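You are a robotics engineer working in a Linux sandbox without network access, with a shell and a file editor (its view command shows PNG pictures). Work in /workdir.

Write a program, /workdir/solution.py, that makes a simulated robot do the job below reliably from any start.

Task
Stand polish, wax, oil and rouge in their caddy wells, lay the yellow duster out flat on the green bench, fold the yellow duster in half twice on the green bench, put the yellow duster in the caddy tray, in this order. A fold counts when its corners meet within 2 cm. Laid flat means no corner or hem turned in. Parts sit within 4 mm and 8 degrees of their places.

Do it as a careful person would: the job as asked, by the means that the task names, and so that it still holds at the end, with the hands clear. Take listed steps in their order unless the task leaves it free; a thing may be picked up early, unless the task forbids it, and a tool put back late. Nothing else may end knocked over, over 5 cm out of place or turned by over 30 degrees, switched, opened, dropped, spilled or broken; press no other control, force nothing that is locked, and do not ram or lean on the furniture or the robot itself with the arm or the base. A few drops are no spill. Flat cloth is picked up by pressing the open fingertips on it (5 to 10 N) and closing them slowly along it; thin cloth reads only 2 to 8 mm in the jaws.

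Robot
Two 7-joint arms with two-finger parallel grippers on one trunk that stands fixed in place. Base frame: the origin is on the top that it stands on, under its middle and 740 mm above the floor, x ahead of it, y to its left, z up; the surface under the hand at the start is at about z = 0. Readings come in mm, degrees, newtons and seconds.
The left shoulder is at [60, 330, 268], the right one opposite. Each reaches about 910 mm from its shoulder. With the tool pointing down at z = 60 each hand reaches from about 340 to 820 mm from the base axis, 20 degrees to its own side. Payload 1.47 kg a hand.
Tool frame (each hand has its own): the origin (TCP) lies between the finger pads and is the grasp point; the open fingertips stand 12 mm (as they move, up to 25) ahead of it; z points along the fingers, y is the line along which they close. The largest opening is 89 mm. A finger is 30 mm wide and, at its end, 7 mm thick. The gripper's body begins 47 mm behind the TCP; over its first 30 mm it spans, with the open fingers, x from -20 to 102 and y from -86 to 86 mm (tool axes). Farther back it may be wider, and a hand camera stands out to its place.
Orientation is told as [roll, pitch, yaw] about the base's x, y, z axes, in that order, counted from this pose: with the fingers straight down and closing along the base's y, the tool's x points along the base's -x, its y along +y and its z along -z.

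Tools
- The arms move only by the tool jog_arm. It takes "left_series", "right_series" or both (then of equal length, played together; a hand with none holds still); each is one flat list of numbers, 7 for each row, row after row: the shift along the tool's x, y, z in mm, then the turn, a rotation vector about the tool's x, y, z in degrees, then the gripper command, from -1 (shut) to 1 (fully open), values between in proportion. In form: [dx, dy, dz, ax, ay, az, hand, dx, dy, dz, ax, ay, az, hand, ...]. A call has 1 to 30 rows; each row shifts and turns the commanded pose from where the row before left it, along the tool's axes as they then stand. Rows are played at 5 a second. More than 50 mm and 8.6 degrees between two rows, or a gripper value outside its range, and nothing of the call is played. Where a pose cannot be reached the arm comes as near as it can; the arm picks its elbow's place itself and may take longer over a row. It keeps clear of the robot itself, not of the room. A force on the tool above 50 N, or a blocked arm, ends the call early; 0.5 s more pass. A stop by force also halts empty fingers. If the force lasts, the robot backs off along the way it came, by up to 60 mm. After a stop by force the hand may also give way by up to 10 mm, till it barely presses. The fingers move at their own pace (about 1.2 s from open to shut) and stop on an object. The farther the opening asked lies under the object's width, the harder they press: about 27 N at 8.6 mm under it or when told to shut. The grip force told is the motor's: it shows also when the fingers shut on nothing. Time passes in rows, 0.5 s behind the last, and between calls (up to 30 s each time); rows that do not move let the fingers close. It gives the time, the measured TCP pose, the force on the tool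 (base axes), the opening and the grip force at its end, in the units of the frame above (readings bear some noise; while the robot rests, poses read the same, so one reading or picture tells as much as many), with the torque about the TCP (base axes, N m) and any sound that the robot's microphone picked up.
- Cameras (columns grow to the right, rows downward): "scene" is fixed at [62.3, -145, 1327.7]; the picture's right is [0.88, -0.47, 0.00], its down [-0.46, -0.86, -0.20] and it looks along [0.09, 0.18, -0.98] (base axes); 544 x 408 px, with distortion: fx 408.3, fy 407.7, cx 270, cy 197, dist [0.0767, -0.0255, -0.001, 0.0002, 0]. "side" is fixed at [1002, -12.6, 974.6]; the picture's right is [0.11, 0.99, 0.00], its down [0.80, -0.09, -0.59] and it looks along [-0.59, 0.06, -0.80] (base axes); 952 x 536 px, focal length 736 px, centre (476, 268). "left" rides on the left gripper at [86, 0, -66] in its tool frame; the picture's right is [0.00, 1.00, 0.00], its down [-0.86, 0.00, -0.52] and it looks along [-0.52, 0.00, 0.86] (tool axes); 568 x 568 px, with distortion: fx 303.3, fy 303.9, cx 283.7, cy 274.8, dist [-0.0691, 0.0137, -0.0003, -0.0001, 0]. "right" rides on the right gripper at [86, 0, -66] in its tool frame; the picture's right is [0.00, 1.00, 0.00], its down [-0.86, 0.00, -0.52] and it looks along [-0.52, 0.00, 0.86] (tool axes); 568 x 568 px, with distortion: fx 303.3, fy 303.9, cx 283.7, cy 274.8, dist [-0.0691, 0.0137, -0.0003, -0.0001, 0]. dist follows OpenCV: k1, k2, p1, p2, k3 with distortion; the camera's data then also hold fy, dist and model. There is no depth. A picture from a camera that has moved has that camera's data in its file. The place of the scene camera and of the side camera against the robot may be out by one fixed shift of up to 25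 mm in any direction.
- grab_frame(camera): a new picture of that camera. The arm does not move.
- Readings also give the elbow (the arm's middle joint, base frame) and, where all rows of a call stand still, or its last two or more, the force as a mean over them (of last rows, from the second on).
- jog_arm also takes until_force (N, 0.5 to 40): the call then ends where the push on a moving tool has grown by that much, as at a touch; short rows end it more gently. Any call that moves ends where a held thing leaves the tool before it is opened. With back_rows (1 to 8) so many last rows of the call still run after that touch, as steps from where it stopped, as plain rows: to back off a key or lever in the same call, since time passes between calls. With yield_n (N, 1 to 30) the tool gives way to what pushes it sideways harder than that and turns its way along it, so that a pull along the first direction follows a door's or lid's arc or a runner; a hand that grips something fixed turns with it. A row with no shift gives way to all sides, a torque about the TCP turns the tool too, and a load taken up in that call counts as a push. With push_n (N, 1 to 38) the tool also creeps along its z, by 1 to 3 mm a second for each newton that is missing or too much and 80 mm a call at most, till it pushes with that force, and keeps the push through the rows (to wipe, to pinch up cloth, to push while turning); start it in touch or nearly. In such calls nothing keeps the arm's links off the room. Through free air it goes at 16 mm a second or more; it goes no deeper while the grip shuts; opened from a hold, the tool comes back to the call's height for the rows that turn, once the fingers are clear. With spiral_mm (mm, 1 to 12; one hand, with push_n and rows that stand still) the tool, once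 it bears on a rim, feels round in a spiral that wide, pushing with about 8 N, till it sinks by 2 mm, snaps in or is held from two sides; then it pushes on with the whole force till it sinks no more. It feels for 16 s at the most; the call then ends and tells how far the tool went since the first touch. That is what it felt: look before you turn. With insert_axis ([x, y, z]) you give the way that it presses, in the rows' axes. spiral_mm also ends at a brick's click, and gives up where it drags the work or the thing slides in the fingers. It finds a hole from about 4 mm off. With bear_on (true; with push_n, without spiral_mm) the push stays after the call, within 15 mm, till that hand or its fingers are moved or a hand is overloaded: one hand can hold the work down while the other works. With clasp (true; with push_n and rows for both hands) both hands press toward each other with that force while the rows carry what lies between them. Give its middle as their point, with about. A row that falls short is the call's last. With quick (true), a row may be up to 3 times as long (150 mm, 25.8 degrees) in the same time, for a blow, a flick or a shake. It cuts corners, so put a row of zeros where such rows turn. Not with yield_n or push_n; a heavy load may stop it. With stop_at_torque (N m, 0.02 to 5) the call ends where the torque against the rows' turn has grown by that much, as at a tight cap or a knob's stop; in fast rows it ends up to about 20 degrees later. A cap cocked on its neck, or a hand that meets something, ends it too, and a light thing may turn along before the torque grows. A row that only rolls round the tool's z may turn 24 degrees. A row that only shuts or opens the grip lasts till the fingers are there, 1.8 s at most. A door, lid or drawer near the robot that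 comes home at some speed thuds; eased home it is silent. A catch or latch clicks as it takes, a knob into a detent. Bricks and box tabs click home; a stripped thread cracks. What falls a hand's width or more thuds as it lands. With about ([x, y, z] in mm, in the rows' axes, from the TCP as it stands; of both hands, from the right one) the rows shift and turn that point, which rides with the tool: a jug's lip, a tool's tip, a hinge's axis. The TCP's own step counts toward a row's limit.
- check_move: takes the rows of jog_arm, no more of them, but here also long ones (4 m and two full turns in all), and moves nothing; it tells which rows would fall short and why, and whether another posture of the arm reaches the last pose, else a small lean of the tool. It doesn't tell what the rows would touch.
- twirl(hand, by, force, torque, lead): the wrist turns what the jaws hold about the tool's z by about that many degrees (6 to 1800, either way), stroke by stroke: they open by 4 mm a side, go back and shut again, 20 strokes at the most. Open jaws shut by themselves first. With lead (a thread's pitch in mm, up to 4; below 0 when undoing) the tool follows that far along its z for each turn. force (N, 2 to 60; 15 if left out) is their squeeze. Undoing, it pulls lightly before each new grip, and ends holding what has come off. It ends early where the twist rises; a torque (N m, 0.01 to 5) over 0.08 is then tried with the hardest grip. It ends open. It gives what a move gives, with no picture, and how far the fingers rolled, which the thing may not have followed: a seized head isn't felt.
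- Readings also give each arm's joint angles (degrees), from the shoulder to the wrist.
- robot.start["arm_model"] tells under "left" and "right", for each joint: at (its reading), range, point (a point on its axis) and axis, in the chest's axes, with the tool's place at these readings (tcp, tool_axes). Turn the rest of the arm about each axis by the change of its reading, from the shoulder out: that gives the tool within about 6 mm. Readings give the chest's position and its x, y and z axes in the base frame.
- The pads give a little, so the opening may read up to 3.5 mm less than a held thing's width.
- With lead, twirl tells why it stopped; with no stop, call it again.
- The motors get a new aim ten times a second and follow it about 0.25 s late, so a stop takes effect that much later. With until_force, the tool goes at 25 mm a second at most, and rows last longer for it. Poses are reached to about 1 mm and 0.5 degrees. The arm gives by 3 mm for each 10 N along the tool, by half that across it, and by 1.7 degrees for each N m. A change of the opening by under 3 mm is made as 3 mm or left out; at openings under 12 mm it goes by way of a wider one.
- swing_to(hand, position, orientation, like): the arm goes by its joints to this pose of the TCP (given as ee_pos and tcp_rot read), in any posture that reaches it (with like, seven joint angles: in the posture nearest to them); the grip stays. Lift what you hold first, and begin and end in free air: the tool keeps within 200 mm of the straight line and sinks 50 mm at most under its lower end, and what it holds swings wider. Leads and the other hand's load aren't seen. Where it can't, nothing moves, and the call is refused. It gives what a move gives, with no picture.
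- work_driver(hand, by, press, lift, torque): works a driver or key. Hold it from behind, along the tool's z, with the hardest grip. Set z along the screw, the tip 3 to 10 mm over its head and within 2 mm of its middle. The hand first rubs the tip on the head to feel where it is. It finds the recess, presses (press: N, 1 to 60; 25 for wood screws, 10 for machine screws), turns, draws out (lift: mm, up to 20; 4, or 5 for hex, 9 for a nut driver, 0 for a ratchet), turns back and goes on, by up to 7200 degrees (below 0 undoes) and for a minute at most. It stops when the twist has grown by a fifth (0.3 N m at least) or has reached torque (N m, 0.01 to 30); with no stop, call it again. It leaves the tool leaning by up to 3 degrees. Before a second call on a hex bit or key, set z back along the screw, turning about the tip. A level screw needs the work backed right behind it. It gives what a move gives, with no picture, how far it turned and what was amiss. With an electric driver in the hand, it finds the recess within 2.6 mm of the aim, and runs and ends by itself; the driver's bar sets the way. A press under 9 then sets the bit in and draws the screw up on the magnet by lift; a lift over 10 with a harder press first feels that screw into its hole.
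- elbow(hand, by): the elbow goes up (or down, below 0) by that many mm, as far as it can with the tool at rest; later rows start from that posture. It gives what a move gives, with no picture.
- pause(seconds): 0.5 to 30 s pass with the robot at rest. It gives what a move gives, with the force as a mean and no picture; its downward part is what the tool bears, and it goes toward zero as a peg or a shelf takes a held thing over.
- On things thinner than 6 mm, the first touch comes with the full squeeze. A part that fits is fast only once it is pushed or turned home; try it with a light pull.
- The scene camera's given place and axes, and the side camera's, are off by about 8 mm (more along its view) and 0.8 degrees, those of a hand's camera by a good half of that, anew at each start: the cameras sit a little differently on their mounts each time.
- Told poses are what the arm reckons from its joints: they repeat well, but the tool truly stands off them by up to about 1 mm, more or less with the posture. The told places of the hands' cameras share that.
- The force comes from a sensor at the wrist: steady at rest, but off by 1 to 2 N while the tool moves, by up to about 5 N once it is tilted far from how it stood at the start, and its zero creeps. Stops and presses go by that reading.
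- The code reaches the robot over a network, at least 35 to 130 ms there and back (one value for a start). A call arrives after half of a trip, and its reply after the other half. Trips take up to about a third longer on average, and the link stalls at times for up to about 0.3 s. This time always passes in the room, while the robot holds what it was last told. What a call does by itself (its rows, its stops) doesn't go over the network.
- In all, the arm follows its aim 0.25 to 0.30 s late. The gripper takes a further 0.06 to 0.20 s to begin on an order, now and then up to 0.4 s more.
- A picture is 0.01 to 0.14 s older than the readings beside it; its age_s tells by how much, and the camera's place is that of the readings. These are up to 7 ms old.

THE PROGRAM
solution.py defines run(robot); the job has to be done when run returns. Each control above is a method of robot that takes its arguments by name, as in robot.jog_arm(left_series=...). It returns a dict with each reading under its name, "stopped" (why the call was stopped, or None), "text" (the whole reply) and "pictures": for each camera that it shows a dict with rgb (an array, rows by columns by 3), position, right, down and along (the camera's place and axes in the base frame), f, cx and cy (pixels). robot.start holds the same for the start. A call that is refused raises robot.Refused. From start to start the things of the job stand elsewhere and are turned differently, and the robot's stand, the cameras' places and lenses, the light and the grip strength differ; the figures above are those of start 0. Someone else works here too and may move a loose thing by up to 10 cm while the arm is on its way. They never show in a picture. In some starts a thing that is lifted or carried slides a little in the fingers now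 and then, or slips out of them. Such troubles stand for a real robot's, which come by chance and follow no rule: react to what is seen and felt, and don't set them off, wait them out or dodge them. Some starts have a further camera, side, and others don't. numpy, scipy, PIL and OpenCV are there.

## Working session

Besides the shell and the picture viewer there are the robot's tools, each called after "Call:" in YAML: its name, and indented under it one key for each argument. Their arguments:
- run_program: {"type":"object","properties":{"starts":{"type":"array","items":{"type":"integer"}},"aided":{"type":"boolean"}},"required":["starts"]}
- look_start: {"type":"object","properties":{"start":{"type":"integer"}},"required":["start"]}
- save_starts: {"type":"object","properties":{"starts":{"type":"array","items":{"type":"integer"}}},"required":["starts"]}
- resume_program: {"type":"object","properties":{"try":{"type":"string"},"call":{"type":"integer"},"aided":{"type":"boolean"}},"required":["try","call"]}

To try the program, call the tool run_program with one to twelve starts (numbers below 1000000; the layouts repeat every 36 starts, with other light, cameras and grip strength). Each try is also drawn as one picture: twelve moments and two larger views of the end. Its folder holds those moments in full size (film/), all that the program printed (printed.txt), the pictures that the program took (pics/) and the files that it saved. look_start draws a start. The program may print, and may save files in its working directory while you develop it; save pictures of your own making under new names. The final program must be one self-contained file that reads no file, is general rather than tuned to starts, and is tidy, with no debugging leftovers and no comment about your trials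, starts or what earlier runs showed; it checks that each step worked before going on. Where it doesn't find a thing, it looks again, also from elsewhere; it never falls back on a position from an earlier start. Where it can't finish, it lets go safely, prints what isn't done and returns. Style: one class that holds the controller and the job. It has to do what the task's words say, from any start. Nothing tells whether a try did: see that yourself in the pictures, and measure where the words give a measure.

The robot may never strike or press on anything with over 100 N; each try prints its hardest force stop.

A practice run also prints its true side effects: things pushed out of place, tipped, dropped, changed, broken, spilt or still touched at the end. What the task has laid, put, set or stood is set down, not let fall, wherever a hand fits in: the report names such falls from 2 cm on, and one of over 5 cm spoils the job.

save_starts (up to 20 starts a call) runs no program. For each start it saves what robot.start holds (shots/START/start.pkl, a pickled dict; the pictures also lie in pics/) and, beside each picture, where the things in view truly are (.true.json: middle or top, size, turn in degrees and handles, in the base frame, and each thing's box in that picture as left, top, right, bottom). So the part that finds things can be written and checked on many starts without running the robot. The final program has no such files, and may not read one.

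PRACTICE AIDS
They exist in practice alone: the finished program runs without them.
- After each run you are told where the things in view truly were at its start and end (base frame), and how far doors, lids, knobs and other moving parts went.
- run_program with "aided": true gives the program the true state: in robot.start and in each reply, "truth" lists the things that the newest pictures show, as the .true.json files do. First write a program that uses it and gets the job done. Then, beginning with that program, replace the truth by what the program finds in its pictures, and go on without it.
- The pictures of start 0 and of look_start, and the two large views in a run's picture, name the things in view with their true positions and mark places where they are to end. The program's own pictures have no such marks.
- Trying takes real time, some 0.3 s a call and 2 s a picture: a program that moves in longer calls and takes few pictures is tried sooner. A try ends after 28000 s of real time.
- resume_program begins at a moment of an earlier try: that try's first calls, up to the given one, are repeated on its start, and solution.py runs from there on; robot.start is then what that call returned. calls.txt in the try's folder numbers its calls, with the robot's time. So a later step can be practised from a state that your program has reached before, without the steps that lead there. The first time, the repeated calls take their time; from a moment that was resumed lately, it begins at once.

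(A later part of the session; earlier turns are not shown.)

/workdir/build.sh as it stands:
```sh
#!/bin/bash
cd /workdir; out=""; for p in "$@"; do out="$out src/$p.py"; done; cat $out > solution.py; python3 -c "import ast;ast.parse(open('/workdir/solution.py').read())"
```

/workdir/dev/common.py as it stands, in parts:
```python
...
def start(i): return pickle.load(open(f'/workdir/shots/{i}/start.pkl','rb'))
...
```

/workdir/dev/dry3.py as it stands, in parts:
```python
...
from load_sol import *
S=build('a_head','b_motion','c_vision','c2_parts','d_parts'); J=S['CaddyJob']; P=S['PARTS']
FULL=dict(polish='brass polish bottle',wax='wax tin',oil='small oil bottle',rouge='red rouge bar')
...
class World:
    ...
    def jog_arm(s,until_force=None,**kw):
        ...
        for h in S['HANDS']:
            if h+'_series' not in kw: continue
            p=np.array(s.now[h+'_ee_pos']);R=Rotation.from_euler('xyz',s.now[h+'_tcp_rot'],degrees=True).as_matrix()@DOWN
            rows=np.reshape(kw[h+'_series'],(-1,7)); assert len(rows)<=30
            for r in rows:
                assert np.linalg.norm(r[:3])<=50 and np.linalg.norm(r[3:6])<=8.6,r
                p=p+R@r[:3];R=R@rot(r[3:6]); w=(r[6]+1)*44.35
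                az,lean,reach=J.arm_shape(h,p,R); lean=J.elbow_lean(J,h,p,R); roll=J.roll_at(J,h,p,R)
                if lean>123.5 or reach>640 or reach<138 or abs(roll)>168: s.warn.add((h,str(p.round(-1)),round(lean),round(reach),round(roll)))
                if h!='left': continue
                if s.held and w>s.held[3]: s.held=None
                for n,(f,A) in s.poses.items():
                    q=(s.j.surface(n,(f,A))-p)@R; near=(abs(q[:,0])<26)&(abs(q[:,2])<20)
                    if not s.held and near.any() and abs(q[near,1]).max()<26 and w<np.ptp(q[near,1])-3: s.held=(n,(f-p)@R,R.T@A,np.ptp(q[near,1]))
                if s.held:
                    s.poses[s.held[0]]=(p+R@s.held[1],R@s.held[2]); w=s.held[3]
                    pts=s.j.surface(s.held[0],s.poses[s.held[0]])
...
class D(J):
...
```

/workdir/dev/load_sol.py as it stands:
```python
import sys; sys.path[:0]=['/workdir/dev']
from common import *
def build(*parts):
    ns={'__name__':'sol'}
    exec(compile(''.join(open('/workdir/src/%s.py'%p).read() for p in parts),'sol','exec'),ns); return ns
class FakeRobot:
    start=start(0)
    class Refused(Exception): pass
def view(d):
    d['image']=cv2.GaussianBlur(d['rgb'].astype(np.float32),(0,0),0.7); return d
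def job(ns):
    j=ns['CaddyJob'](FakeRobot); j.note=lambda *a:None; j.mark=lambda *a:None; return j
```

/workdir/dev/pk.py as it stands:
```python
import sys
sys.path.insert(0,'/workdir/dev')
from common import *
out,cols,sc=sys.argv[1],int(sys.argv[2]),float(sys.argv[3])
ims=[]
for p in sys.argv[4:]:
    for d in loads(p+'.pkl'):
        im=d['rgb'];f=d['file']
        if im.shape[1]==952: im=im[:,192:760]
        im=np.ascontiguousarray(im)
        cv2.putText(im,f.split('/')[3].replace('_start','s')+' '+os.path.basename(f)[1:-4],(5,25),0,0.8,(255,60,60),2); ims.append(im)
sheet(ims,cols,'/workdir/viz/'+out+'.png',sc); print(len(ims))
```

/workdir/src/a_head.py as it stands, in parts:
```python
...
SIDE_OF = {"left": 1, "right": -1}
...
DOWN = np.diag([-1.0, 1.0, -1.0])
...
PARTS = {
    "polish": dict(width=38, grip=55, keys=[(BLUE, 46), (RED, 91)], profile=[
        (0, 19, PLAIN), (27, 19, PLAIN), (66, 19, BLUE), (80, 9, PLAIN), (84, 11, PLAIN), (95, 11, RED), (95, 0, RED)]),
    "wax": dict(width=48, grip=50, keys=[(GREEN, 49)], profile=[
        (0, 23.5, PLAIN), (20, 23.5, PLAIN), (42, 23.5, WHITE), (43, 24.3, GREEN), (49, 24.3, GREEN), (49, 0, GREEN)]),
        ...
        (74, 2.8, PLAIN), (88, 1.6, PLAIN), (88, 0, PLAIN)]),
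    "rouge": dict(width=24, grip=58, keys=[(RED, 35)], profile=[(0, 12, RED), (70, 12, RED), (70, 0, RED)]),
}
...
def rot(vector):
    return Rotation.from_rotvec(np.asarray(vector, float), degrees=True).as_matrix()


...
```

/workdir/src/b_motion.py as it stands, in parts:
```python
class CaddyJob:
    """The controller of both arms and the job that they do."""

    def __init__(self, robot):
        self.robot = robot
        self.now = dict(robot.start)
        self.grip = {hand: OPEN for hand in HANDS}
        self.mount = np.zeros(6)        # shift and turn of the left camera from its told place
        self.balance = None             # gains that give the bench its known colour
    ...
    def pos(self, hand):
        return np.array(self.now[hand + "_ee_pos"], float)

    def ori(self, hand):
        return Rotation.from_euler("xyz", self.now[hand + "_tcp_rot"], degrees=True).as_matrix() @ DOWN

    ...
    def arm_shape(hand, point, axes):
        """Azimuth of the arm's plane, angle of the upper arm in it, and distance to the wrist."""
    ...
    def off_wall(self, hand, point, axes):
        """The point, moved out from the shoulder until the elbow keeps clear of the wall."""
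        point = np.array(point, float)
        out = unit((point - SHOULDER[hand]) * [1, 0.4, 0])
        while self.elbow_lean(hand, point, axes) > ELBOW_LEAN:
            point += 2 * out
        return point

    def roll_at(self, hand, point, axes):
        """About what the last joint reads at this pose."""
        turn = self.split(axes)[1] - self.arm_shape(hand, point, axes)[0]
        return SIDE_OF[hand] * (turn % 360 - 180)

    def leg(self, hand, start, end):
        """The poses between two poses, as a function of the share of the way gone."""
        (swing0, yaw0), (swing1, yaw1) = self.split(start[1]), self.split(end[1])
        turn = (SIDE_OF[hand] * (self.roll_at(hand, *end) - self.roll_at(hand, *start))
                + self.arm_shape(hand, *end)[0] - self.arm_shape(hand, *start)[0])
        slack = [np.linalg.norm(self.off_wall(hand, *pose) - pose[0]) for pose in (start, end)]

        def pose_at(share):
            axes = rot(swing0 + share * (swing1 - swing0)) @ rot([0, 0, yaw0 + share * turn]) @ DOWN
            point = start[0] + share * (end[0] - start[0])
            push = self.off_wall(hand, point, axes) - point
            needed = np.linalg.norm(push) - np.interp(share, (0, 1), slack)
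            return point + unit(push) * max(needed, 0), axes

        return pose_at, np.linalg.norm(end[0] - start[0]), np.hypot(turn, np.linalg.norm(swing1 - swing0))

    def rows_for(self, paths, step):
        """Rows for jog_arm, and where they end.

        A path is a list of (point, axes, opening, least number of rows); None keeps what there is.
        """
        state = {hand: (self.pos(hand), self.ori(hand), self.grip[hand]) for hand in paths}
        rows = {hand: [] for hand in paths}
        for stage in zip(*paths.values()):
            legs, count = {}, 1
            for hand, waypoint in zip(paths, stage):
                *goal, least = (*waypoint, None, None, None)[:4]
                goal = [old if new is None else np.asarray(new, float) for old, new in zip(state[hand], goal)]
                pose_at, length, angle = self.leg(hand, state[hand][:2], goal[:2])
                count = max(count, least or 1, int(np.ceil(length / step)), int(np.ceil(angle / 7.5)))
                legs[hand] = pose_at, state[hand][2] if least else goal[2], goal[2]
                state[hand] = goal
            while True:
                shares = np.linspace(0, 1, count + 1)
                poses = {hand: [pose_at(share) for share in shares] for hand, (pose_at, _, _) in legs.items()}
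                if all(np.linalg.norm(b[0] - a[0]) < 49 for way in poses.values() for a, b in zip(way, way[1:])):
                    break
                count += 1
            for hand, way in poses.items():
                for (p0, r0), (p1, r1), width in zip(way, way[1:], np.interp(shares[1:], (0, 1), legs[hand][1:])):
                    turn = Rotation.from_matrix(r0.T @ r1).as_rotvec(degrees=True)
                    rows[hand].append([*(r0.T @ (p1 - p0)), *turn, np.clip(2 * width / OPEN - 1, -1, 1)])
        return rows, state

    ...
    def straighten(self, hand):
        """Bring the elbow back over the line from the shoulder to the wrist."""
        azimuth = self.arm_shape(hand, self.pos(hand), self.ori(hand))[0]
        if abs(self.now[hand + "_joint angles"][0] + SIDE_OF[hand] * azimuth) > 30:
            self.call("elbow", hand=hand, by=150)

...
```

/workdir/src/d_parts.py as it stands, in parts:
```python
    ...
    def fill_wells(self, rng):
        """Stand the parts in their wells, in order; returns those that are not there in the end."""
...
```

```bash
cd /workdir; python3 - <<'E'
s=open('src/b_motion.py').read()
a=s.index('        turn = (SIDE_OF[hand] * (self.roll_at'); b=s.index('            push = self.off_wall')
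s=s[:a]+'''        rolls = [SIDE_OF[hand] * self.roll_at(hand, *pose) for pose in (start, end)]
        azimuth, most = self.arm_shape(hand, *start)[0], max(155, *np.abs(rolls))
        turn = rolls[1] - rolls[0] + self.arm_shape(hand, *end)[0] - azimuth
        slack = [np.linalg.norm(self.off_wall(hand, *pose) - pose[0]) for pose in (start, end)]

        def pose_at(share):
            point, swing = start[0] + share * (end[0] - start[0]), rot(swing0 + share * (swing1 - swing0))
            roll = rolls[0] + share * turn - self.arm_shape(hand, point, swing @ DOWN)[0] + azimuth
            axes = swing @ rot([0, 0, yaw0 + share * turn + np.clip(roll, -most, most) - roll]) @ DOWN
'''+s[b:]
s=s.replace('''                if all(np.linalg.norm(b[0] - a[0]) < 49 for way in poses.values() for a, b in zip(way, way[1:])):''',
'''                if all(np.linalg.norm(b[0] - a[0]) < 49 and np.trace(a[1].T @ b[1]) > 1 + 2 * np.cos(np.radians(8.4))
                       for way in poses.values() for a, b in zip(way, way[1:])):''')
open('src/b_motion.py','w').write(s)
s=open('src/a_head.py').read()
s=s.replace("width=38, grip=55","width=38, grip=57").replace("width=48, grip=50","width=48, grip=52").replace("width=24, grip=58","width=24, grip=61")
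open('src/a_head.py','w').write(s)
E
sed -i 's/reach<138/reach<120/' dev/dry3.py
python3 dev/dry3.py | cut -c1-200 | grep -v '\[\]$'
python3 - <<'E'
import sys; sys.path[:0]=['/workdir/dev']
from dry3 import *
class D2(D):
    first=True
    def plan_grasp(s,*a):
        r=D.plan_grasp(s,*a)
        if s.first: s.first=False; return (30,50)
        return r
w=World(23); j=D2(w); w.j=j; j.log=[]; print(j.fill_wells(np.random.default_rng(0)),j.log,w.warn,{n:p[0].round() for n,p in w.poses.items()})
E
```

```text
5 [] 155s p(130,0 g12) w(110,0 g24) o(130,0 g17) r(180,0 g41) [('left', '[390. 310. 360.]', 109, 420, -172)]
8 [] 190s p(80,0 g12) w(260,0 g19) o(60,0 g17) r(-90,72 g35) r(0,0 g10) [('left', '[410. 290. 330.]', 105, 411, -169)]
16 [] 189s p(60,0 g12) w(190,0 g21) o(80,0 g17) r(90,72 g35) r(180,0 g10) [('left', '[400. 310. 270.]', 106, 365, -173)]
19 ['oil'] 403s p(360,-90 g41) p(180,72 g13) p(270,0 g10) w(150,0 g23) o(10,0 g10) the oil is not square in the jaws o(10,0 g10) the oil is not square in the jaws o(10,0 g10) the oil is not square in 
25 [] 159s p(180,0 g7) w(290,0 g19) o(100,0 g17) r(180,0 g28) [('left', '[360. 350. 350.]', 115, 396, 169)]
26 [] 187s p(10,0 g12) w(350,0 g21) o(70,0 g17) r(180,72 g35) r(0,0 g32) [('left', '[370. 350. 320.]', 114, 378, 169)]
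27 [] 156s p(300,0 g12) w(50,0 g29) o(70,0 g17) r(180,0 g19) [('left', '[400. 350. 320.]', 108, 397, 170)]
28 [] 153s p(210,0 g11) w(110,0 g25) o(340,0 g16) r(0,0 g3) [('left', '[350. 290. 330.]', 117, 378, -168)]
34 [] 221s p(180,65 g22) p(0,0 g11) w(20,0 g32) o(70,0 g17) r(180,72 g35) r(180,0 g32) [('left', '[350. 300. 340.]', 117, 381, -170)]
[] ['p(310,0 g11)', 'p(140,0 g11)', 'w(240,0 g29)', 'o(80,0 g17)', 'r(0,0 g41)'] {('left', '[250. 120. 250.]', 125, 370, 89), ('left', '[340. 170. 290.]', 125, 351, 87), ('left', '[360. 220. 320.]', 124, 351, 85), ('left', '[350. 190. 300.]', 125, 349, 86), ('left', '[350. 200. 310.]', 124, 349, 86), ('left', '[330. 150. 280.]', 126, 356, 87), ('left', '[200. 130. 240.]', 124, 367, 91), ('left', '[310. 140. 270.]', 126, 361, 87), ('left', '[220. 120. 210.]', 124, 348, 93), ('left', '[280. 130. 260.]', 126, 366, 88)} {'polish': array([291., 266.,  14.]), 'wax': array([291., 328.,  14.]), 'oil': array([291., 380.,  14.]), 'rouge': array([291., 435.,  14.])}
```

```bash
cd /workdir; python3 - <<'E'
s=open('src/b_motion.py').read()
s=s.replace('''        azimuth, most =''','''        if np.allclose(start[0], self.pos(hand)):
            rolls[0] += 360 * round((SIDE_OF[hand] * self.now[hand + "_joint angles"][6] - rolls[0]) / 360) * (abs(rolls[0]) > 120)
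        azimuth, most =''')
open('src/b_motion.py','w').write(s)
import sys; sys.path[:0]=['/workdir/dev']
from load_sol import *
ns=build('a_head','b_motion','c_vision','c2_parts'); J=ns['CaddyJob']
for i in range(0,36):
    st=start(i); j=job(ns); j.now=st
    if i in (0,5,8,16,25,26,27,28,34): print(i,[(j.pos(h).round().tolist(),round(j.roll_at(h,j.pos(h),j.ori(h))),round(st[h+'_joint angles'][0]),round(st[h+'_joint angles'][6]),round(st[h+'_elbow'][0])) for h in ('left','right')])
E
./build.sh a_head b_motion c_vision c2_parts d_parts dev x6
```

```text
0 [([386.0, 254.0, 333.0], -167, 82, -134, 70), ([380.0, -94.0, 329.0], -144, 48, -141, 46)]
5 [([387.0, 320.0, 354.0], -178, 79, -140, 54), ([456.0, -82.0, 272.0], -148, 27, -148, 96)]
8 [([408.0, 300.0, 325.0], -175, 47, -159, 3), ([513.0, -25.0, 341.0], -146, 18, -143, 172)]
16 [([401.0, 324.0, 266.0], -179, 45, -160, -9), ([502.0, -18.0, 336.0], -145, 19, -142, 164)]
25 [([355.0, 360.0, 348.0], 174, 57, -152, -22), ([539.0, -70.0, 270.0], -152, 6, -147, 177)]
26 [([365.0, 357.0, 318.0], 175, 72, -142, 20), ([384.0, -77.0, 350.0], -142, 40, -142, 50)]
27 [([396.0, 356.0, 318.0], 176, -39, 162, -14), ([462.0, -30.0, 292.0], -143, 28, -143, 122)]
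28 [([348.0, 305.0, 328.0], -175, 55, -148, -24), ([390.0, -36.0, 304.0], -138, 38, -139, 70)]
34 [([344.0, 310.0, 336.0], -176, 55, -148, -26), ([387.0, -61.0, 312.0], -141, 38, -141, 56)]
```

Call:
run_program:
  starts: [0,1,3,7,14,19,23,25,29,30,32,34]
  aided: true

```text
start 0: the program ran to its end; ended at 228 s after 100 calls; force stops 0; side effects: none; picture: runs/018_start0/film.png
truly, at the start (base frame, mm): small oil bottle middle [512.0, 170.0, 53.0], turned 90.0 degrees; brass polish bottle middle [258.0, 191.0, 57.0], turned 72.0 degrees; wax tin middle [365.0, 142.0, 34.0], turned -80.0 degrees; red rouge bar middle [310.0, 186.0, 44.0], turned 95.0 degrees; yellow duster middle [315.0, -111.0, 21.0], its own corners [[371.0, -63.0, 1.0], [417.0, -174.0, 5.0], [308.0, -81.0, 41.0], [298.0, -28.0, 12.0]], 22% lying open; green bench top [200.0, 195.0, 0.0], turned -90.0 degrees; caddy tray top [429.0, 351.0, 14.0], turned 90.0 degrees; oak polishing caddy middle [400.0, 351.0, 25.0], turned 90.0 degrees; polishing board middle [400.0, 295.0, 5.0], turned 90.0 degrees
truly, at the end (base frame, mm): small oil bottle middle [284.0, 376.0, 58.0], turned -174.0 degrees; brass polish bottle middle [281.0, 261.0, 62.0], turned 164.0 degrees; wax tin middle [282.0, 324.0, 39.0], turned 114.0 degrees; red rouge bar middle [286.0, 431.0, 49.0], turned -92.0 degrees; yellow duster middle [315.0, -111.0, 21.0], its own corners [[371.0, -63.0, 1.0], [417.0, -174.0, 5.0], [308.0, -81.0, 41.0], [298.0, -28.0, 12.0]], 22% lying open; green bench top [200.0, 195.0, 0.0], turned -90.0 degrees; caddy tray top [421.0, 343.0, 14.0], turned 88.0 degrees; oak polishing caddy middle [392.0, 344.0, 25.0], turned 88.0 degrees; polishing board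 middle [400.0, 295.0, 5.0], turned 90.0 degrees

start 1: the program ran to its end; ended at 381 s after 171 calls; force stops 0; side effects: none; picture: runs/018_start1/film.png
truly, at the start (base frame, mm): small oil bottle middle [512.0, 170.0, 53.0], turned 90.0 degrees; brass polish bottle middle [189.0, 266.0, 19.0], turned -92.0 degrees; wax tin middle [370.0, 122.0, 34.0], turned -56.0 degrees; red rouge bar middle [347.0, 201.0, 44.0], turned 137.0 degrees; yellow duster middle [358.0, -112.0, 20.0], its own corners [[397.0, -68.0, 1.0], [484.0, -137.0, 1.0], [281.0, -73.0, 38.0], [268.0, -52.0, 1.0]], 22% lying open; green bench top [200.0, 195.0, 0.0], turned -90.0 degrees; caddy tray top [429.0, 351.0, 14.0], turned 90.0 degrees; polishing board middle [400.0, 295.0, 5.0], turned 90.0 degrees; oak polishing caddy middle [400.0, 351.0, 25.0], turned 90.0 degrees
truly, at the end (base frame, mm): small oil bottle middle [287.0, 374.0, 58.0], turned -163.0 degrees; brass polish bottle middle [288.0, 258.0, 62.0], turned 134.0 degrees; wax tin middle [288.0, 322.0, 39.0], turned 82.0 degrees; red rouge bar middle [287.0, 429.0, 49.0], turned -90.0 degrees; yellow duster middle [358.0, -112.0, 20.0], its own corners [[397.0, -68.0, 1.0], [484.0, -137.0, 1.0], [281.0, -73.0, 38.0], [268.0, -52.0, 1.0]], 22% lying open; green bench top [200.0, 195.0, 0.0], turned -90.0 degrees; caddy tray top [425.0, 346.0, 14.0], turned 91.0 degrees; oak polishing caddy middle [396.0, 346.0, 25.0], turned 91.0 degrees; polishing board middle [400.0, 295.0, 5.0], turned 90.0 degrees

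start 3: the program ran to its end; ended at 347 s after 157 calls; force stops 0; side effects: none; picture: runs/018_start3/film.png
truly, at the start (base frame, mm): small oil bottle middle [512.0, 170.0, 53.0], turned 90.0 degrees; brass polish bottle middle [352.0, 49.0, 19.0], turned 4.0 degrees; wax tin middle [424.0, 106.0, 31.0], turned 97.0 degrees; red rouge bar middle [411.0, 173.0, 44.0], turned 69.0 degrees; yellow duster middle [410.0, -100.0, 23.0], its own corners [[452.0, -49.0, 1.0], [522.0, -132.0, 1.0], [368.0, -64.0, 40.0], [334.0, 2.0, 9.0]], 21% lying open; green bench top [200.0, 195.0, 0.0], turned -90.0 degrees; caddy tray top [429.0, 351.0, 14.0], turned 90.0 degrees; oak polishing caddy middle [400.0, 351.0, 25.0], turned 90.0 degrees; polishing board middle [400.0, 295.0, 5.0], turned 90.0 degrees
truly, at the end (base frame, mm): small oil bottle middle [288.0, 372.0, 58.0], turned -161.0 degrees; brass polish bottle middle [287.0, 257.0, 62.0], turned -160.0 degrees; wax tin middle [288.0, 321.0, 39.0], turned -124.0 degrees; red rouge bar middle [288.0, 427.0, 49.0], turned 90.0 degrees; yellow duster middle [410.0, -100.0, 23.0], its own corners [[452.0, -49.0, 1.0], [522.0, -132.0, 1.0], [368.0, -64.0, 41.0], [336.0, 5.0, 11.0]], 21% lying open; green bench top [200.0, 195.0, 0.0], turned -90.0 degrees; caddy tray top [425.0, 343.0, 14.0], turned 90.0 degrees; oak polishing caddy middle [396.0, 343.0, 25.0], turned 90.0 degrees; polishing board middle [400.0, 295.0, 5.0], turned 90.0 degrees

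start 7: the program ran to its end; ended at 386 s after 177 calls; force stops 0; side effects: none; picture: runs/018_start7/film.png
truly, at the start (base frame, mm): small oil bottle middle [512.0, 170.0, 53.0], turned 90.0 degrees; brass polish bottle middle [188.0, 167.0, 19.0], turned 90.0 degrees; wax tin middle [393.0, 150.0, 34.0], turned -91.0 degrees; red rouge bar middle [557.0, 70.0, 12.0], turned 16.0 degrees; yellow duster middle [321.0, -2.0, 22.0], its own corners [[361.0, 69.0, 1.0], [436.0, -28.0, 1.0], [321.0, 25.0, 50.0], [280.0, 83.0, 1.0]], 22% lying open; green bench top [200.0, 195.0, 0.0], turned -90.0 degrees; caddy tray top [429.0, 351.0, 14.0], turned 90.0 degrees; oak polishing caddy middle [400.0, 351.0, 25.0], turned 90.0 degrees; polishing board middle [400.0, 295.0, 5.0], turned 90.0 degrees
truly, at the end (base frame, mm): small oil bottle middle [292.0, 380.0, 58.0], turned -161.0 degrees; brass polish bottle middle [292.0, 267.0, 62.0], turned -55.0 degrees; wax tin middle [291.0, 329.0, 39.0], turned 90.0 degrees; red rouge bar middle [292.0, 435.0, 49.0], turned 90.0 degrees; yellow duster middle [321.0, -2.0, 22.0], its own corners [[361.0, 69.0, 1.0], [436.0, -28.0, 1.0], [321.0, 25.0, 50.0], [280.0, 83.0, 1.0]], 22% lying open; green bench top [200.0, 195.0, 0.0], turned -90.0 degrees; caddy tray top [430.0, 352.0, 14.0], turned 90.0 degrees; oak polishing caddy middle [401.0, 352.0, 25.0], turned 90.0 degrees; polishing board middle [400.0, 295.0, 5.0], turned 90.0 degrees

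start 14: the program ran to its end; ended at 321 s after 141 calls; force stops 0; side effects: none; picture: runs/018_start14/film.png
truly, at the start (base frame, mm): small oil bottle middle [512.0, 120.0, 53.0], turned 90.0 degrees; brass polish bottle middle [358.0, 101.0, 57.0], turned -39.0 degrees; wax tin middle [450.0, 146.0, 34.0], turned -169.0 degrees; red rouge bar middle [497.0, 13.0, 12.0], turned 159.0 degrees; yellow duster middle [313.0, -73.0, 21.0], its own corners [[345.0, -22.0, 1.0], [430.0, -95.0, 1.0], [306.0, -44.0, 44.0], [211.0, 33.0, 6.0]], 23% lying open; green bench top [200.0, 145.0, 0.0], turned -90.0 degrees; caddy tray top [429.0, 301.0, 14.0], turned 90.0 degrees; oak polishing caddy middle [400.0, 301.0, 25.0], turned 90.0 degrees; polishing board middle [400.0, 245.0, 5.0], turned 90.0 degrees
truly, at the end (base frame, mm): small oil bottle middle [285.0, 324.0, 58.0], turned -137.0 degrees; brass polish bottle middle [284.0, 209.0, 62.0], turned 125.0 degrees; wax tin middle [285.0, 272.0, 39.0], turned 7.0 degrees; red rouge bar middle [286.0, 379.0, 49.0], turned 90.0 degrees; yellow duster middle [313.0, -73.0, 21.0], its own corners [[345.0, -22.0, 1.0], [430.0, -95.0, 1.0], [306.0, -44.0, 44.0], [211.0, 33.0, 6.0]], 23% lying open; green bench top [200.0, 145.0, 0.0], turned -90.0 degrees; caddy tray top [423.0, 294.0, 14.0], turned 90.0 degrees; oak polishing caddy middle [394.0, 294.0, 25.0], turned 90.0 degrees; polishing board middle [400.0, 245.0, 5.0], turned 90.0 degrees

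start 19: the program ran to its end; ended at 247 s after 101 calls; force stops 0; side effects: none; picture: runs/018_start19/film.png
truly, at the start (base frame, mm): small oil bottle middle [512.0, 170.0, 53.0], turned 90.0 degrees; brass polish bottle middle [336.0, 57.0, 19.0], turned 178.0 degrees; wax tin middle [358.0, 195.0, 34.0], turned -66.0 degrees; red rouge bar middle [518.0, 129.0, 44.0], turned 90.0 degrees; yellow duster middle [366.0, -34.0, 18.0], its own corners [[427.0, 28.0, 1.0], [492.0, -71.0, 4.0], [306.0, 7.0, 36.0], [278.0, 57.0, 1.0]], 22% lying open; green bench top [200.0, 195.0, 0.0], turned -90.0 degrees; caddy tray top [429.0, 351.0, 14.0], turned 90.0 degrees; oak polishing caddy middle [400.0, 351.0, 25.0], turned 90.0 degrees; polishing board middle [400.0, 295.0, 5.0], turned 90.0 degrees
truly, at the end (base frame, mm): small oil bottle middle [512.0, 170.0, 53.0], turned 90.0 degrees; brass polish bottle middle [291.0, 265.0, 62.0], turned -54.0 degrees; wax tin middle [288.0, 328.0, 68.0], turned 100.0 degrees; red rouge bar middle [518.0, 129.0, 44.0], turned 90.0 degrees; yellow duster middle [370.0, 291.0, 40.0], its own corners [[534.0, 204.0, 32.0], [383.0, 253.0, 62.0], [332.0, 285.0, 35.0], [366.0, 282.0, 30.0]], 24% lying open; green bench top [200.0, 195.0, 0.0], turned -90.0 degrees; caddy tray top [430.0, 351.0, 14.0], turned 90.0 degrees; polishing board middle [400.0, 295.0, 5.0], turned 90.0 degrees; oak polishing caddy middle [401.0, 351.0, 25.0], turned 90.0 degrees

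start 23: the program ran to its end; ended at 184 s after 85 calls; force stops 0; side effects: none; picture: runs/018_start23/film.png
truly, at the start (base frame, mm): small oil bottle middle [512.0, 170.0, 53.0], turned 90.0 degrees; brass polish bottle middle [256.0, 150.0, 57.0], turned 175.0 degrees; wax tin middle [368.0, 127.0, 34.0], turned -49.0 degrees; red rouge bar middle [448.0, 170.0, 44.0], turned 90.0 degrees; yellow duster middle [350.0, -22.0, 22.0], its own corners [[379.0, 21.0, 1.0], [464.0, -22.0, 1.0], [318.0, 8.0, 50.0], [271.0, 59.0, 1.0]], 21% lying open; green bench top [200.0, 195.0, 0.0], turned -90.0 degrees; caddy tray top [429.0, 351.0, 14.0], turned 90.0 degrees; oak polishing caddy middle [400.0, 351.0, 25.0], turned 90.0 degrees; polishing board middle [400.0, 295.0, 5.0], turned 90.0 degrees
truly, at the end (base frame, mm): small oil bottle middle [292.0, 381.0, 58.0], turned -147.0 degrees; brass polish bottle middle [291.0, 265.0, 62.0], turned -62.0 degrees; wax tin middle [291.0, 329.0, 39.0], turned 72.0 degrees; red rouge bar middle [292.0, 435.0, 49.0], turned 90.0 degrees; yellow duster middle [350.0, -22.0, 22.0], its own corners [[379.0, 21.0, 1.0], [464.0, -22.0, 1.0], [318.0, 8.0, 50.0], [271.0, 59.0, 1.0]], 21% lying open; green bench top [200.0, 195.0, 0.0], turned -90.0 degrees; caddy tray top [429.0, 351.0, 14.0], turned 90.0 degrees; oak polishing caddy middle [400.0, 351.0, 25.0], turned 90.0 degrees; polishing board middle [400.0, 295.0, 5.0], turned 90.0 degrees

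start 25: the program ran to its end; ended at 229 s after 103 calls; force stops 0; side effects: none; picture: runs/018_start25/film.png
truly, at the start (base frame, mm): small oil bottle middle [512.0, 170.0, 53.0], turned 90.0 degrees; brass polish bottle middle [373.0, 194.0, 57.0], turned -50.0 degrees; wax tin middle [358.0, 124.0, 34.0], turned -169.0 degrees; red rouge bar middle [434.0, 185.0, 44.0], turned -103.0 degrees; yellow duster middle [422.0, -89.0, 22.0], its own corners [[460.0, -41.0, 1.0], [535.0, -127.0, 1.0], [406.0, -59.0, 54.0], [392.0, -16.0, 1.0]], 21% lying open; green bench top [200.0, 195.0, 0.0], turned -90.0 degrees; caddy tray top [429.0, 351.0, 14.0], turned 90.0 degrees; oak polishing caddy middle [400.0, 351.0, 25.0], turned 90.0 degrees; polishing board middle [400.0, 295.0, 5.0], turned 90.0 degrees
truly, at the end (base frame, mm): small oil bottle middle [291.0, 381.0, 58.0], turned -139.0 degrees; brass polish bottle middle [291.0, 268.0, 62.0], turned 90.0 degrees; wax tin middle [291.0, 330.0, 39.0], turned -36.0 degrees; red rouge bar middle [291.0, 436.0, 49.0], turned -90.0 degrees; yellow duster middle [422.0, -89.0, 22.0], its own corners [[460.0, -41.0, 1.0], [535.0, -127.0, 1.0], [406.0, -59.0, 54.0], [392.0, -16.0, 1.0]], 21% lying open; green bench top [200.0, 195.0, 0.0], turned -90.0 degrees; caddy tray top [429.0, 352.0, 14.0], turned 90.0 degrees; oak polishing caddy middle [400.0, 352.0, 25.0], turned 90.0 degrees; polishing board middle [400.0, 295.0, 5.0], turned 90.0 degrees

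start 29: the program ran to its end; ended at 242 s after 107 calls; force stops 0; side effects: none; picture: runs/018_start29/film.png
truly, at the start (base frame, mm): small oil bottle middle [512.0, 170.0, 53.0], turned 90.0 degrees; brass polish bottle middle [303.0, 55.0, 19.0], turned 2.0 degrees; wax tin middle [437.0, 110.0, 32.0], turned -99.0 degrees; red rouge bar middle [467.0, 174.0, 44.0], turned 175.0 degrees; yellow duster middle [355.0, -49.0, 19.0], its own corners [[387.0, 13.0, 1.0], [479.0, -57.0, 1.0], [314.0, -18.0, 44.0], [301.0, 12.0, 1.0]], 23% lying open; green bench top [200.0, 195.0, 0.0], turned -90.0 degrees; caddy tray top [429.0, 351.0, 14.0], turned 90.0 degrees; polishing board middle [400.0, 295.0, 5.0], turned 90.0 degrees; oak polishing caddy middle [400.0, 351.0, 25.0], turned 90.0 degrees
truly, at the end (base frame, mm): small oil bottle middle [291.0, 384.0, 58.0], turned -177.0 degrees; brass polish bottle middle [289.0, 270.0, 62.0], turned -174.0 degrees; wax tin middle [289.0, 331.0, 39.0], turned 79.0 degrees; red rouge bar middle [292.0, 438.0, 49.0], turned -91.0 degrees; yellow duster middle [355.0, -49.0, 19.0], its own corners [[387.0, 13.0, 1.0], [479.0, -57.0, 1.0], [312.0, -18.0, 41.0], [300.0, 12.0, 1.0]], 23% lying open; green bench top [200.0, 195.0, 0.0], turned -90.0 degrees; caddy tray top [428.0, 353.0, 14.0], turned 89.0 degrees; oak polishing caddy middle [399.0, 353.0, 25.0], turned 89.0 degrees; polishing board middle [400.0, 295.0, 5.0], turned 90.0 degrees

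start 30: the program ran to its end; ended at 320 s after 142 calls; force stops 0; side effects: none; picture: runs/018_start30/film.png
truly, at the start (base frame, mm): small oil bottle middle [512.0, 170.0, 53.0], turned 90.0 degrees; brass polish bottle middle [223.0, 52.0, 19.0], turned 155.0 degrees; wax tin middle [328.0, 144.0, 34.0], turned -65.0 degrees; red rouge bar middle [448.0, 123.0, 44.0], turned 104.0 degrees; yellow duster middle [381.0, -42.0, 22.0], its own corners [[414.0, 3.0, 1.0], [486.0, -91.0, 3.0], [364.0, -13.0, 52.0], [339.0, 39.0, 1.0]], 21% lying open; green bench top [200.0, 195.0, 0.0], turned -90.0 degrees; caddy tray top [429.0, 351.0, 14.0], turned 90.0 degrees; oak polishing caddy middle [400.0, 351.0, 25.0], turned 90.0 degrees; polishing board middle [400.0, 295.0, 5.0], turned 90.0 degrees
truly, at the end (base frame, mm): small oil bottle middle [286.0, 381.0, 58.0], turned -178.0 degrees; brass polish bottle middle [283.0, 267.0, 62.0], turned 14.0 degrees; wax tin middle [285.0, 329.0, 39.0], turned 72.0 degrees; red rouge bar middle [286.0, 436.0, 49.0], turned -91.0 degrees; yellow duster middle [381.0, -42.0, 22.0], its own corners [[414.0, 3.0, 1.0], [486.0, -91.0, 3.0], [364.0, -13.0, 52.0], [339.0, 39.0, 1.0]], 21% lying open; green bench top [200.0, 195.0, 0.0], turned -90.0 degrees; caddy tray top [423.0, 349.0, 14.0], turned 89.0 degrees; polishing board middle [400.0, 295.0, 5.0], turned 90.0 degrees; oak polishing caddy middle [394.0, 350.0, 25.0], turned 89.0 degrees

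start 32: the program ran to its end; ended at 221 s after 106 calls; force stops 0; side effects: none; picture: runs/018_start32/film.png
truly, at the start (base frame, mm): small oil bottle middle [512.0, 170.0, 53.0], turned 90.0 degrees; brass polish bottle middle [295.0, 128.0, 57.0], turned -159.0 degrees; wax tin middle [375.0, 137.0, 34.0], turned -155.0 degrees; red rouge bar middle [298.0, 200.0, 44.0], turned -149.0 degrees; yellow duster middle [329.0, -66.0, 23.0], its own corners [[374.0, -4.0, 1.0], [447.0, -94.0, 10.0], [301.0, -37.0, 54.0], [301.0, -1.0, 1.0]], 21% lying open; green bench top [200.0, 195.0, 0.0], turned -90.0 degrees; caddy tray top [429.0, 351.0, 14.0], turned 90.0 degrees; oak polishing caddy middle [400.0, 351.0, 25.0], turned 90.0 degrees; polishing board middle [400.0, 295.0, 5.0], turned 90.0 degrees
truly, at the end (base frame, mm): small oil bottle middle [291.0, 380.0, 58.0], turned -172.0 degrees; brass polish bottle middle [292.0, 266.0, 62.0], turned -15.0 degrees; wax tin middle [290.0, 328.0, 39.0], turned -22.0 degrees; red rouge bar middle [292.0, 434.0, 49.0], turned -90.0 degrees; yellow duster middle [329.0, -66.0, 23.0], its own corners [[374.0, -4.0, 1.0], [447.0, -94.0, 10.0], [301.0, -37.0, 54.0], [301.0, -1.0, 1.0]], 21% lying open; green bench top [200.0, 195.0, 0.0], turned -90.0 degrees; caddy tray top [429.0, 351.0, 14.0], turned 90.0 degrees; oak polishing caddy middle [400.0, 351.0, 25.0], turned 90.0 degrees; polishing board middle [400.0, 295.0, 5.0], turned 90.0 degrees

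start 34: the program ran to its end; ended at 365 s after 164 calls; force stops 0; side effects: none; picture: runs/018_start34/film.png
truly, at the start (base frame, mm): small oil bottle middle [512.0, 170.0, 53.0], turned 90.0 degrees; brass polish bottle middle [205.0, 54.0, 19.0], turned 176.0 degrees; wax tin middle [370.0, 170.0, 34.0], turned 90.0 degrees; red rouge bar middle [540.0, 60.0, 18.0], turned 179.0 degrees; yellow duster middle [419.0, -53.0, 24.0], its own corners [[452.0, -5.0, 1.0], [530.0, -55.0, 1.0], [404.0, -24.0, 60.0], [366.0, 21.0, 2.0]], 21% lying open; green bench top [200.0, 195.0, 0.0], turned -90.0 degrees; caddy tray top [429.0, 351.0, 14.0], turned 90.0 degrees; oak polishing caddy middle [400.0, 351.0, 25.0], turned 90.0 degrees; polishing board middle [400.0, 295.0, 5.0], turned 90.0 degrees
truly, at the end (base frame, mm): small oil bottle middle [290.0, 380.0, 58.0], turned -158.0 degrees; brass polish bottle middle [291.0, 266.0, 62.0], turned 42.0 degrees; wax tin middle [291.0, 329.0, 39.0], turned -111.0 degrees; red rouge bar middle [347.0, 400.0, 49.0], turned -90.0 degrees; yellow duster middle [419.0, -53.0, 24.0], its own corners [[452.0, -5.0, 1.0], [530.0, -55.0, 1.0], [404.0, -24.0, 60.0], [366.0, 21.0, 2.0]], 21% lying open; green bench top [200.0, 195.0, 0.0], turned -90.0 degrees; caddy tray top [429.0, 352.0, 14.0], turned 90.0 degrees; oak polishing caddy middle [400.0, 352.0, 25.0], turned 90.0 degrees; polishing board middle [400.0, 295.0, 5.0], turned 90.0 degrees
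```

```bash
cd /workdir; grep -v -E "found|caddy \[|plans" runs/018_start0/log.txt | cut -c1-220; echo; grep -v -E "found|caddy \[" runs/018_start19/log.txt | cut -c1-220; grep -h -E "HITCH|ELBOW|MISSING|FAILED" runs/018_start*/log.txt -H | cut -c10-170
```

```text
[12 22s 33r] TRUE polish_hover [258.0, 191.0, 57.0] 72.0 0
[12 22s 33r] hover polish [258.4, 190.6, 9.3] [-0.3, 0.5, 100.0] 93.0
[15 30s 40r] gripped polish 37.6 [258.7, 190.6, 66.4] [0.1, 0.0, 0.1]
[18 36s 52r] TRUE polish_held [292.0, 266.0, 105.0] 165.0 0
[18 36s 52r] in hand polish was [[-0.3, -0.0, 57.1], 0, 38] seen [[0.1, -0.0, 57.7], -1.1, 38] 91.0
[18 36s 52r] well [290.8, 265.3, 41.0] was [290.9, 265.9, 41.0] 83.3
[20 39s 58r] down polish 26.7 [-0.2, 0.4, 0.6]
[31 63s 91r] TRUE wax_hover [365.0, 142.0, 34.0] -80.0 0
[31 63s 91r] hover wax [367.4, 140.1, 10.1] [-5.3, 4.1, 99.8] 98.3
[33 67s 96r] HITCH the hand met something on its way to the wax
[44 88s 126r] TRUE wax_hover [406.0, 174.0, 34.0] -77.0 0
[44 88s 126r] hover wax [408.9, 173.1, 9.2] [-4.7, 2.6, 99.9] 93.2
[47 95s 135r] gripped wax 48.5 [406.4, 174.3, 60.8] [0.0, 0.0, 0.3]
[50 104s 148r] TRUE wax_held [292.0, 328.0, 82.0] 113.0 3
[50 104s 148r] in hand wax was [[-0.1, 0.0, 51.7], 0, 48] seen [[0.6, -0.0, 52.3], -1.6, 48] 11.8
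[50 104s 148r] well [290.6, 327.4, 41.0] was [290.9, 328.1, 41.0] 48.5
[52 106s 151r] down wax 3.7 [0.0, 0.2, -0.6]
[53 123s 183r] spiral wax 28.5 [3.4, -3.3, 6.6]
[64 146s 214r] TRUE oil_hover [512.0, 170.0, 53.0] 90.0 0
[64 146s 214r] hover oil [511.0, 170.1, 9.8] [1.3, -0.1, 100.0] 77.8
[67 153s 222r] gripped oil 20.1 [511.1, 169.7, 64.4] [0.1, 0.1, 0.6]
[69 159s 231r] ELBOW left [-103.2, 335.9, 517.0] [284.5, 375.9, 113.0]
[70 159s 232r] TRUE oil_held [285.0, 377.0, 102.0] -176.0 1
[70 159s 232r] in hand oil was [[0.7, -0.0, 54.6], 0, 20] seen [[-0.4, -0.0, 56.1], -0.9, 20] 86.4
[70 159s 232r] well [283.8, 375.6, 41.0] was [284.0, 376.3, 41.0] 48.0
[72 163s 238r] down oil 26.4 [0.3, -0.4, 0.9]
[83 187s 270r] TRUE rouge_hover [310.0, 186.0, 44.0] 95.0 0
[83 187s 270r] hover rouge [310.0, 187.0, 9.1] [0.7, -1.6, 100.0] 99.9
[86 194s 278r] gripped rouge 24.0 [311.0, 186.5, 70.6] [-0.1, -0.2, 0.2]
[89 203s 293r] TRUE rouge_held [285.0, 431.0, 93.0] -92.0 1
[89 203s 293r] in hand rouge was [[0.6, 0.0, 61.5], 0, 24] seen [[-1.0, 0.0, 62.2], -0.4, 24] 96.2
[89 203s 293r] well [285.8, 429.7, 41.0] was [285.8, 431.0, 41.0] 33.2
[91 206s 297r] down rouge 0.3 [-0.4, -0.3, 0.8]
[92 212s 308r] spiral rouge 26.7 [0.1, -0.8, 0.9]
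[100 228s 331r] MISSING []

[10 18s 27r] plans polish [[13.1, 178.5, 72, 33.2], [15.7, 178.5, 65, 19.6]]
[14 28s 37r] TRUE polish_hover [336.0, 57.0, 19.0] 178.0 90
[14 28s 37r] hover polish [336.3, 106.9, 20.6] [-4.3, -99.9, -1.7] 70.9
[17 36s 54r] HITCH stopped in row 6 (left hand): the held thing left the tool; the commanded pose is now the measured one
[26 50s 79r] plans polish [[14.3, 177.7, 72, 32.5], [15.1, 177.7, 65, 19.0]]
[30 59s 89r] TRUE polish_hover [335.0, 57.0, 19.0] 178.0 90
[30 59s 89r] hover polish [335.8, 107.6, 20.0] [-3.6, -99.9, -1.8] 71.5
[33 71s 122r] gripped polish 38.1 [334.1, 52.9, 31.3] [-0.4, -0.1, 0.2]
[36 80s 162r] TRUE polish_tray [441.0, 292.0, 109.0] 122.0 1
[36 80s 162r] in hand polish was [[-48.0, 0.0, 28.7], 72, 38] seen [[-45.7, 0.0, 28.7], 70.7, 38] 88.1
[38 83s 179r] tray polish [-0.1, -0.6, -2.3] [-0.3, -0.7, 0.4]
[47 101s 207r] plans polish [[-9.9, 100, 0, 12.0], [-9.6, 280, 0, 12.0]]
[50 110s 217r] TRUE polish_hover [440.0, 292.0, 62.0] 122.0 0
[50 110s 217r] hover polish [437.1, 291.4, 14.0] [0.5, 1.4, 100.0] 56.8
[53 122s 262r] gripped polish 39.0 [437.2, 292.4, 70.8] [-0.7, -0.1, 0.6]
[55 130s 303r] ELBOW left [-100.8, 281.0, 514.1] [291.2, 266.2, 115.2]
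[56 130s 306r] TRUE polish_held [290.0, 269.0, 106.0] -57.0 1
[56 130s 306r] in hand polish was [[0.3, -0.0, 56.9], 0, 38] seen [[2.5, -0.0, 57.8], -0.9, 38] 87.2
[56 130s 306r] well [291.1, 265.7, 41.0] was [290.9, 266.7, 41.0] 65.1
[58 134s 321r] down polish 20.7 [-0.4, -1.3, -0.3]
[66 150s 351r] plans wax [[-18.6, 100, 0, 20.0], [-16.8, 90, 0, 28.8]]
[69 159s 359r] TRUE wax_hover [358.0, 195.0, 34.0] -66.0 0
[69 159s 359r] hover wax [355.5, 194.0, 9.8] [2.7, 2.6, 99.9] 69.0
[72 171s 406r] gripped wax 47.7 [356.6, 195.3, 62.2] [-0.5, 1.0, 2.2]
[75 180s 455r] TRUE wax_held [293.0, 331.0, 81.0] 100.0 1
[75 180s 455r] in hand wax was [[-0.1, -0.0, 52.4], 0, 48] seen [[-6.1, 0.0, 52.6], 7.0, 48] 11.0
[75 180s 455r] well [291.2, 327.7, 41.0] was [291.5, 328.7, 41.0] 41.2
[77 182s 468r] down wax -4.3 [0.0, -0.3, -0.5]
[78 189s 516r] spiral wax 3.8 [-0.9, -0.9, 1.6]
[79 197s 550r] spiral wax 9.0 [-0.9, 0.3, 1.8]
[79 197s 550r] HITCH the wax does not go into its well
[101 246s 608r] FAILED the caddy is nowhere to be seen
start0/log.txt:[33 67s 96r] HITCH the hand met something on its way to the wax
start0/log.txt:[69 159s 231r] ELBOW left [-103.2, 335.9, 517.0] [284.5, 375.9, 113.0]
start0/log.txt:[100 228s 331r] MISSING []
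start1/log.txt:[128 286s 383r] HITCH stopped in row 6 (left hand): the held thing left the tool; the commanded pose is now the measured one
start1/log.txt:[171 381s 507r] MISSING []
start14/log.txt:[16 32s 41r] HITCH stopped in row 8 (left hand): the held thing left the tool; the commanded pose is now the measured one
start14/log.txt:[72 172s 234r] ELBOW left [-102.1, 387.0, 511.1] [285.7, 322.7, 111.8]
start14/log.txt:[111 254s 342r] ELBOW left [-101.1, 305.0, 517.0] [285.7, 378.0, 118.7]
start14/log.txt:[112 254s 344r] HITCH the caddy is no longer where it was
start14/log.txt:[141 321s 428r] MISSING []
start19/log.txt:[17 36s 54r] HITCH stopped in row 6 (left hand): the held thing left the tool; the commanded pose is now the measured one
start19/log.txt:[55 130s 303r] ELBOW left [-100.8, 281.0, 514.1] [291.2, 266.2, 115.2]
start19/log.txt:[79 197s 550r] HITCH the wax does not go into its well
start19/log.txt:[101 246s 608r] FAILED the caddy is nowhere to be seen
start23/log.txt:[85 184s 263r] MISSING []
start25/log.txt:[73 169s 233r] HITCH stopped in row 6 (left hand): the held thing left the tool; the commanded pose is now the measured one
start25/log.txt:[103 229s 320r] MISSING []
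start29/log.txt:[107 242s 346r] MISSING []
start3/log.txt:[16 37s 55r] HITCH stopped in row 10 (left hand): the held thing left the tool; the commanded pose is now the measured one
start3/log.txt:[129 293s 405r] HITCH stopped in row 7 (left hand): the held thing left the tool; the commanded pose is now the measured one
start3/log.txt:[157 347s 481r] MISSING []
start30/log.txt:[56 135s 186r] ELBOW left [-100.1, 284.9, 514.9] [287.2, 328.6, 109.8]
start30/log.txt:[97 224s 309r] HITCH the caddy is no longer where it was
start30/log.txt:[142 320s 436r] FAILED the caddy is nowhere to be seen
start32/log.txt:[106 221s 308r] MISSING []
start34/log.txt:[33 72s 94r] HITCH stopped in row 9 (left hand): the held thing left the tool; the commanded pose is now the measured one
start34/log.txt:[48 98s 129r] HITCH stopped in row 5 (left hand): the held thing left the tool; the commanded pose is now the measured one
start34/log.txt:[144 317s 424r] HITCH the caddy is no longer where it was
start34/log.txt:[163 363s 484r] HITCH the caddy is no longer where it was
start34/log.txt:[164 365s 486r] FAILED stopped in row 7 (left hand): the held thing left the tool; the commanded pose is now the measured one
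start7/log.txt:[51 108s 148r] HITCH stopped in row 5 (left hand): the held thing left the tool; the commanded pose is now the measured one
start7/log.txt:[177 386s 528r] MISSING []
```

```bash
cd /workdir; python3 dev/pk.py a 4 0.6 '018_start19/p*_hover*' '018_start19/p*_held*' '018_start19/p*_tray*' '018_start19/p02[1-3]*' '018_start19/p04[2-4]*' '018_start0/p*wax_h*'; for p in "19 15,17" "1 126,128" "14 14,16" "25 71,73" "3 14,16" "34 31,33" "34 46,48" "7 49,51"; do set -- $p; echo $1; awk -v r=$2 'BEGIN{split(r,a,",")} $1>=a[1]&&$1<=a[2]' runs/018_start$1/moves.txt | sed -E 's/stopped in row ([0-9]+)[^[]*\(/STOP\1 (/; s/\) \(.*//; s/, \[[^]]*\], \[[^]]*\],/ /' ; done
```

```text
12
19
15 30.7 jog_arm None ([333.8, 37.4, 75.3]  57.9, [-0.3, 0.3, -0.5]
16 33.5 jog_arm None ([333.7, 52.6, 31.4]  57.9, [0.1, 0.1, -0.5]
17 35.9 jog_arm STOP6 ([333.7, 52.4, 31.9]  37.8, [-0.2, -0.2, 0.7]
1
126 281.3 jog_arm None ([346.3, 200.2, 70.0]  44.4, [0.7, -0.4, 0.4]
127 283.9 jog_arm None ([345.9, 200.5, 69.8]  24.0, [0.4, -0.1, 0.5]
128 285.6 jog_arm STOP6 ([347.4, 217.4, 158.8]  16.0, [0.3, -0.1, 0.2]
14
14 27.4 jog_arm None ([357.9, 101.8, 65.9]  58.0, [0.1, -0.1, 0.0]
15 30.0 jog_arm None ([357.8, 101.6, 66.1]  37.7, [-0.1, 0.0, 0.5]
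16 32.1 jog_arm STOP8 ([362.0, 130.0, 114.5]  29.6, [-0.1, -0.5, 1.0]
25
71 164.7 jog_arm None ([435.6, 185.2, 69.3]  43.8, [-0.1, 0.2, 0.1]
72 166.9 jog_arm None ([435.4, 185.2, 69.3]  24.1, [-0.3, 0.1, 0.0]
73 168.6 jog_arm STOP6 ([429.2, 207.4, 125.7]  16.1, [-0.2, 0.1, -0.1]
3
14 30.4 jog_arm None ([353.7, 42.1, 32.0]  37.2, [-0.2, -0.5, 0.3]
15 34.4 jog_arm None ([441.2, 304.8, 128.9]  37.2, [-0.2, -0.4, -1.3]
16 36.7 jog_arm STOP10 ([440.3, 305.0, 118.2]  29.7, [0.2, -0.4, 0.4]
34
31 66.7 jog_arm None ([440.6, 289.6, 70.9]  58.0, [-0.3, 0.2, 0.5]
32 69.5 jog_arm None ([441.2, 290.1, 71.0]  37.4, [-0.5, 0.2, 0.6]
33 71.6 jog_arm STOP9 ([424.5, 284.0, 114.4]  29.9, [0.3, 0.5, 1.2]
34
46 93.4 jog_arm None ([427.5, 285.5, 70.8]  58.3, [-0.2, 0.2, -0.1]
47 96.2 jog_arm None ([427.5, 285.5, 70.9]  38.2, [-0.1, 0.4, 0.3]
48 97.7 jog_arm STOP5 ([400.5, 275.0, 114.4]  29.9, [0.1, 0.2, 0.9]
7
49 105.2 jog_arm None ([439.2, 379.1, 47.1]  37.2, [-0.5, -0.1, 0.0]
50 107.0 jog_arm None ([439.3, 306.7, 90.0]  37.2, [-0.5, 0.1, -1.4]
51 108.4 jog_arm STOP5 ([438.7, 306.9, 97.4]  27.7, [-0.1, -0.5, -0.4]
```

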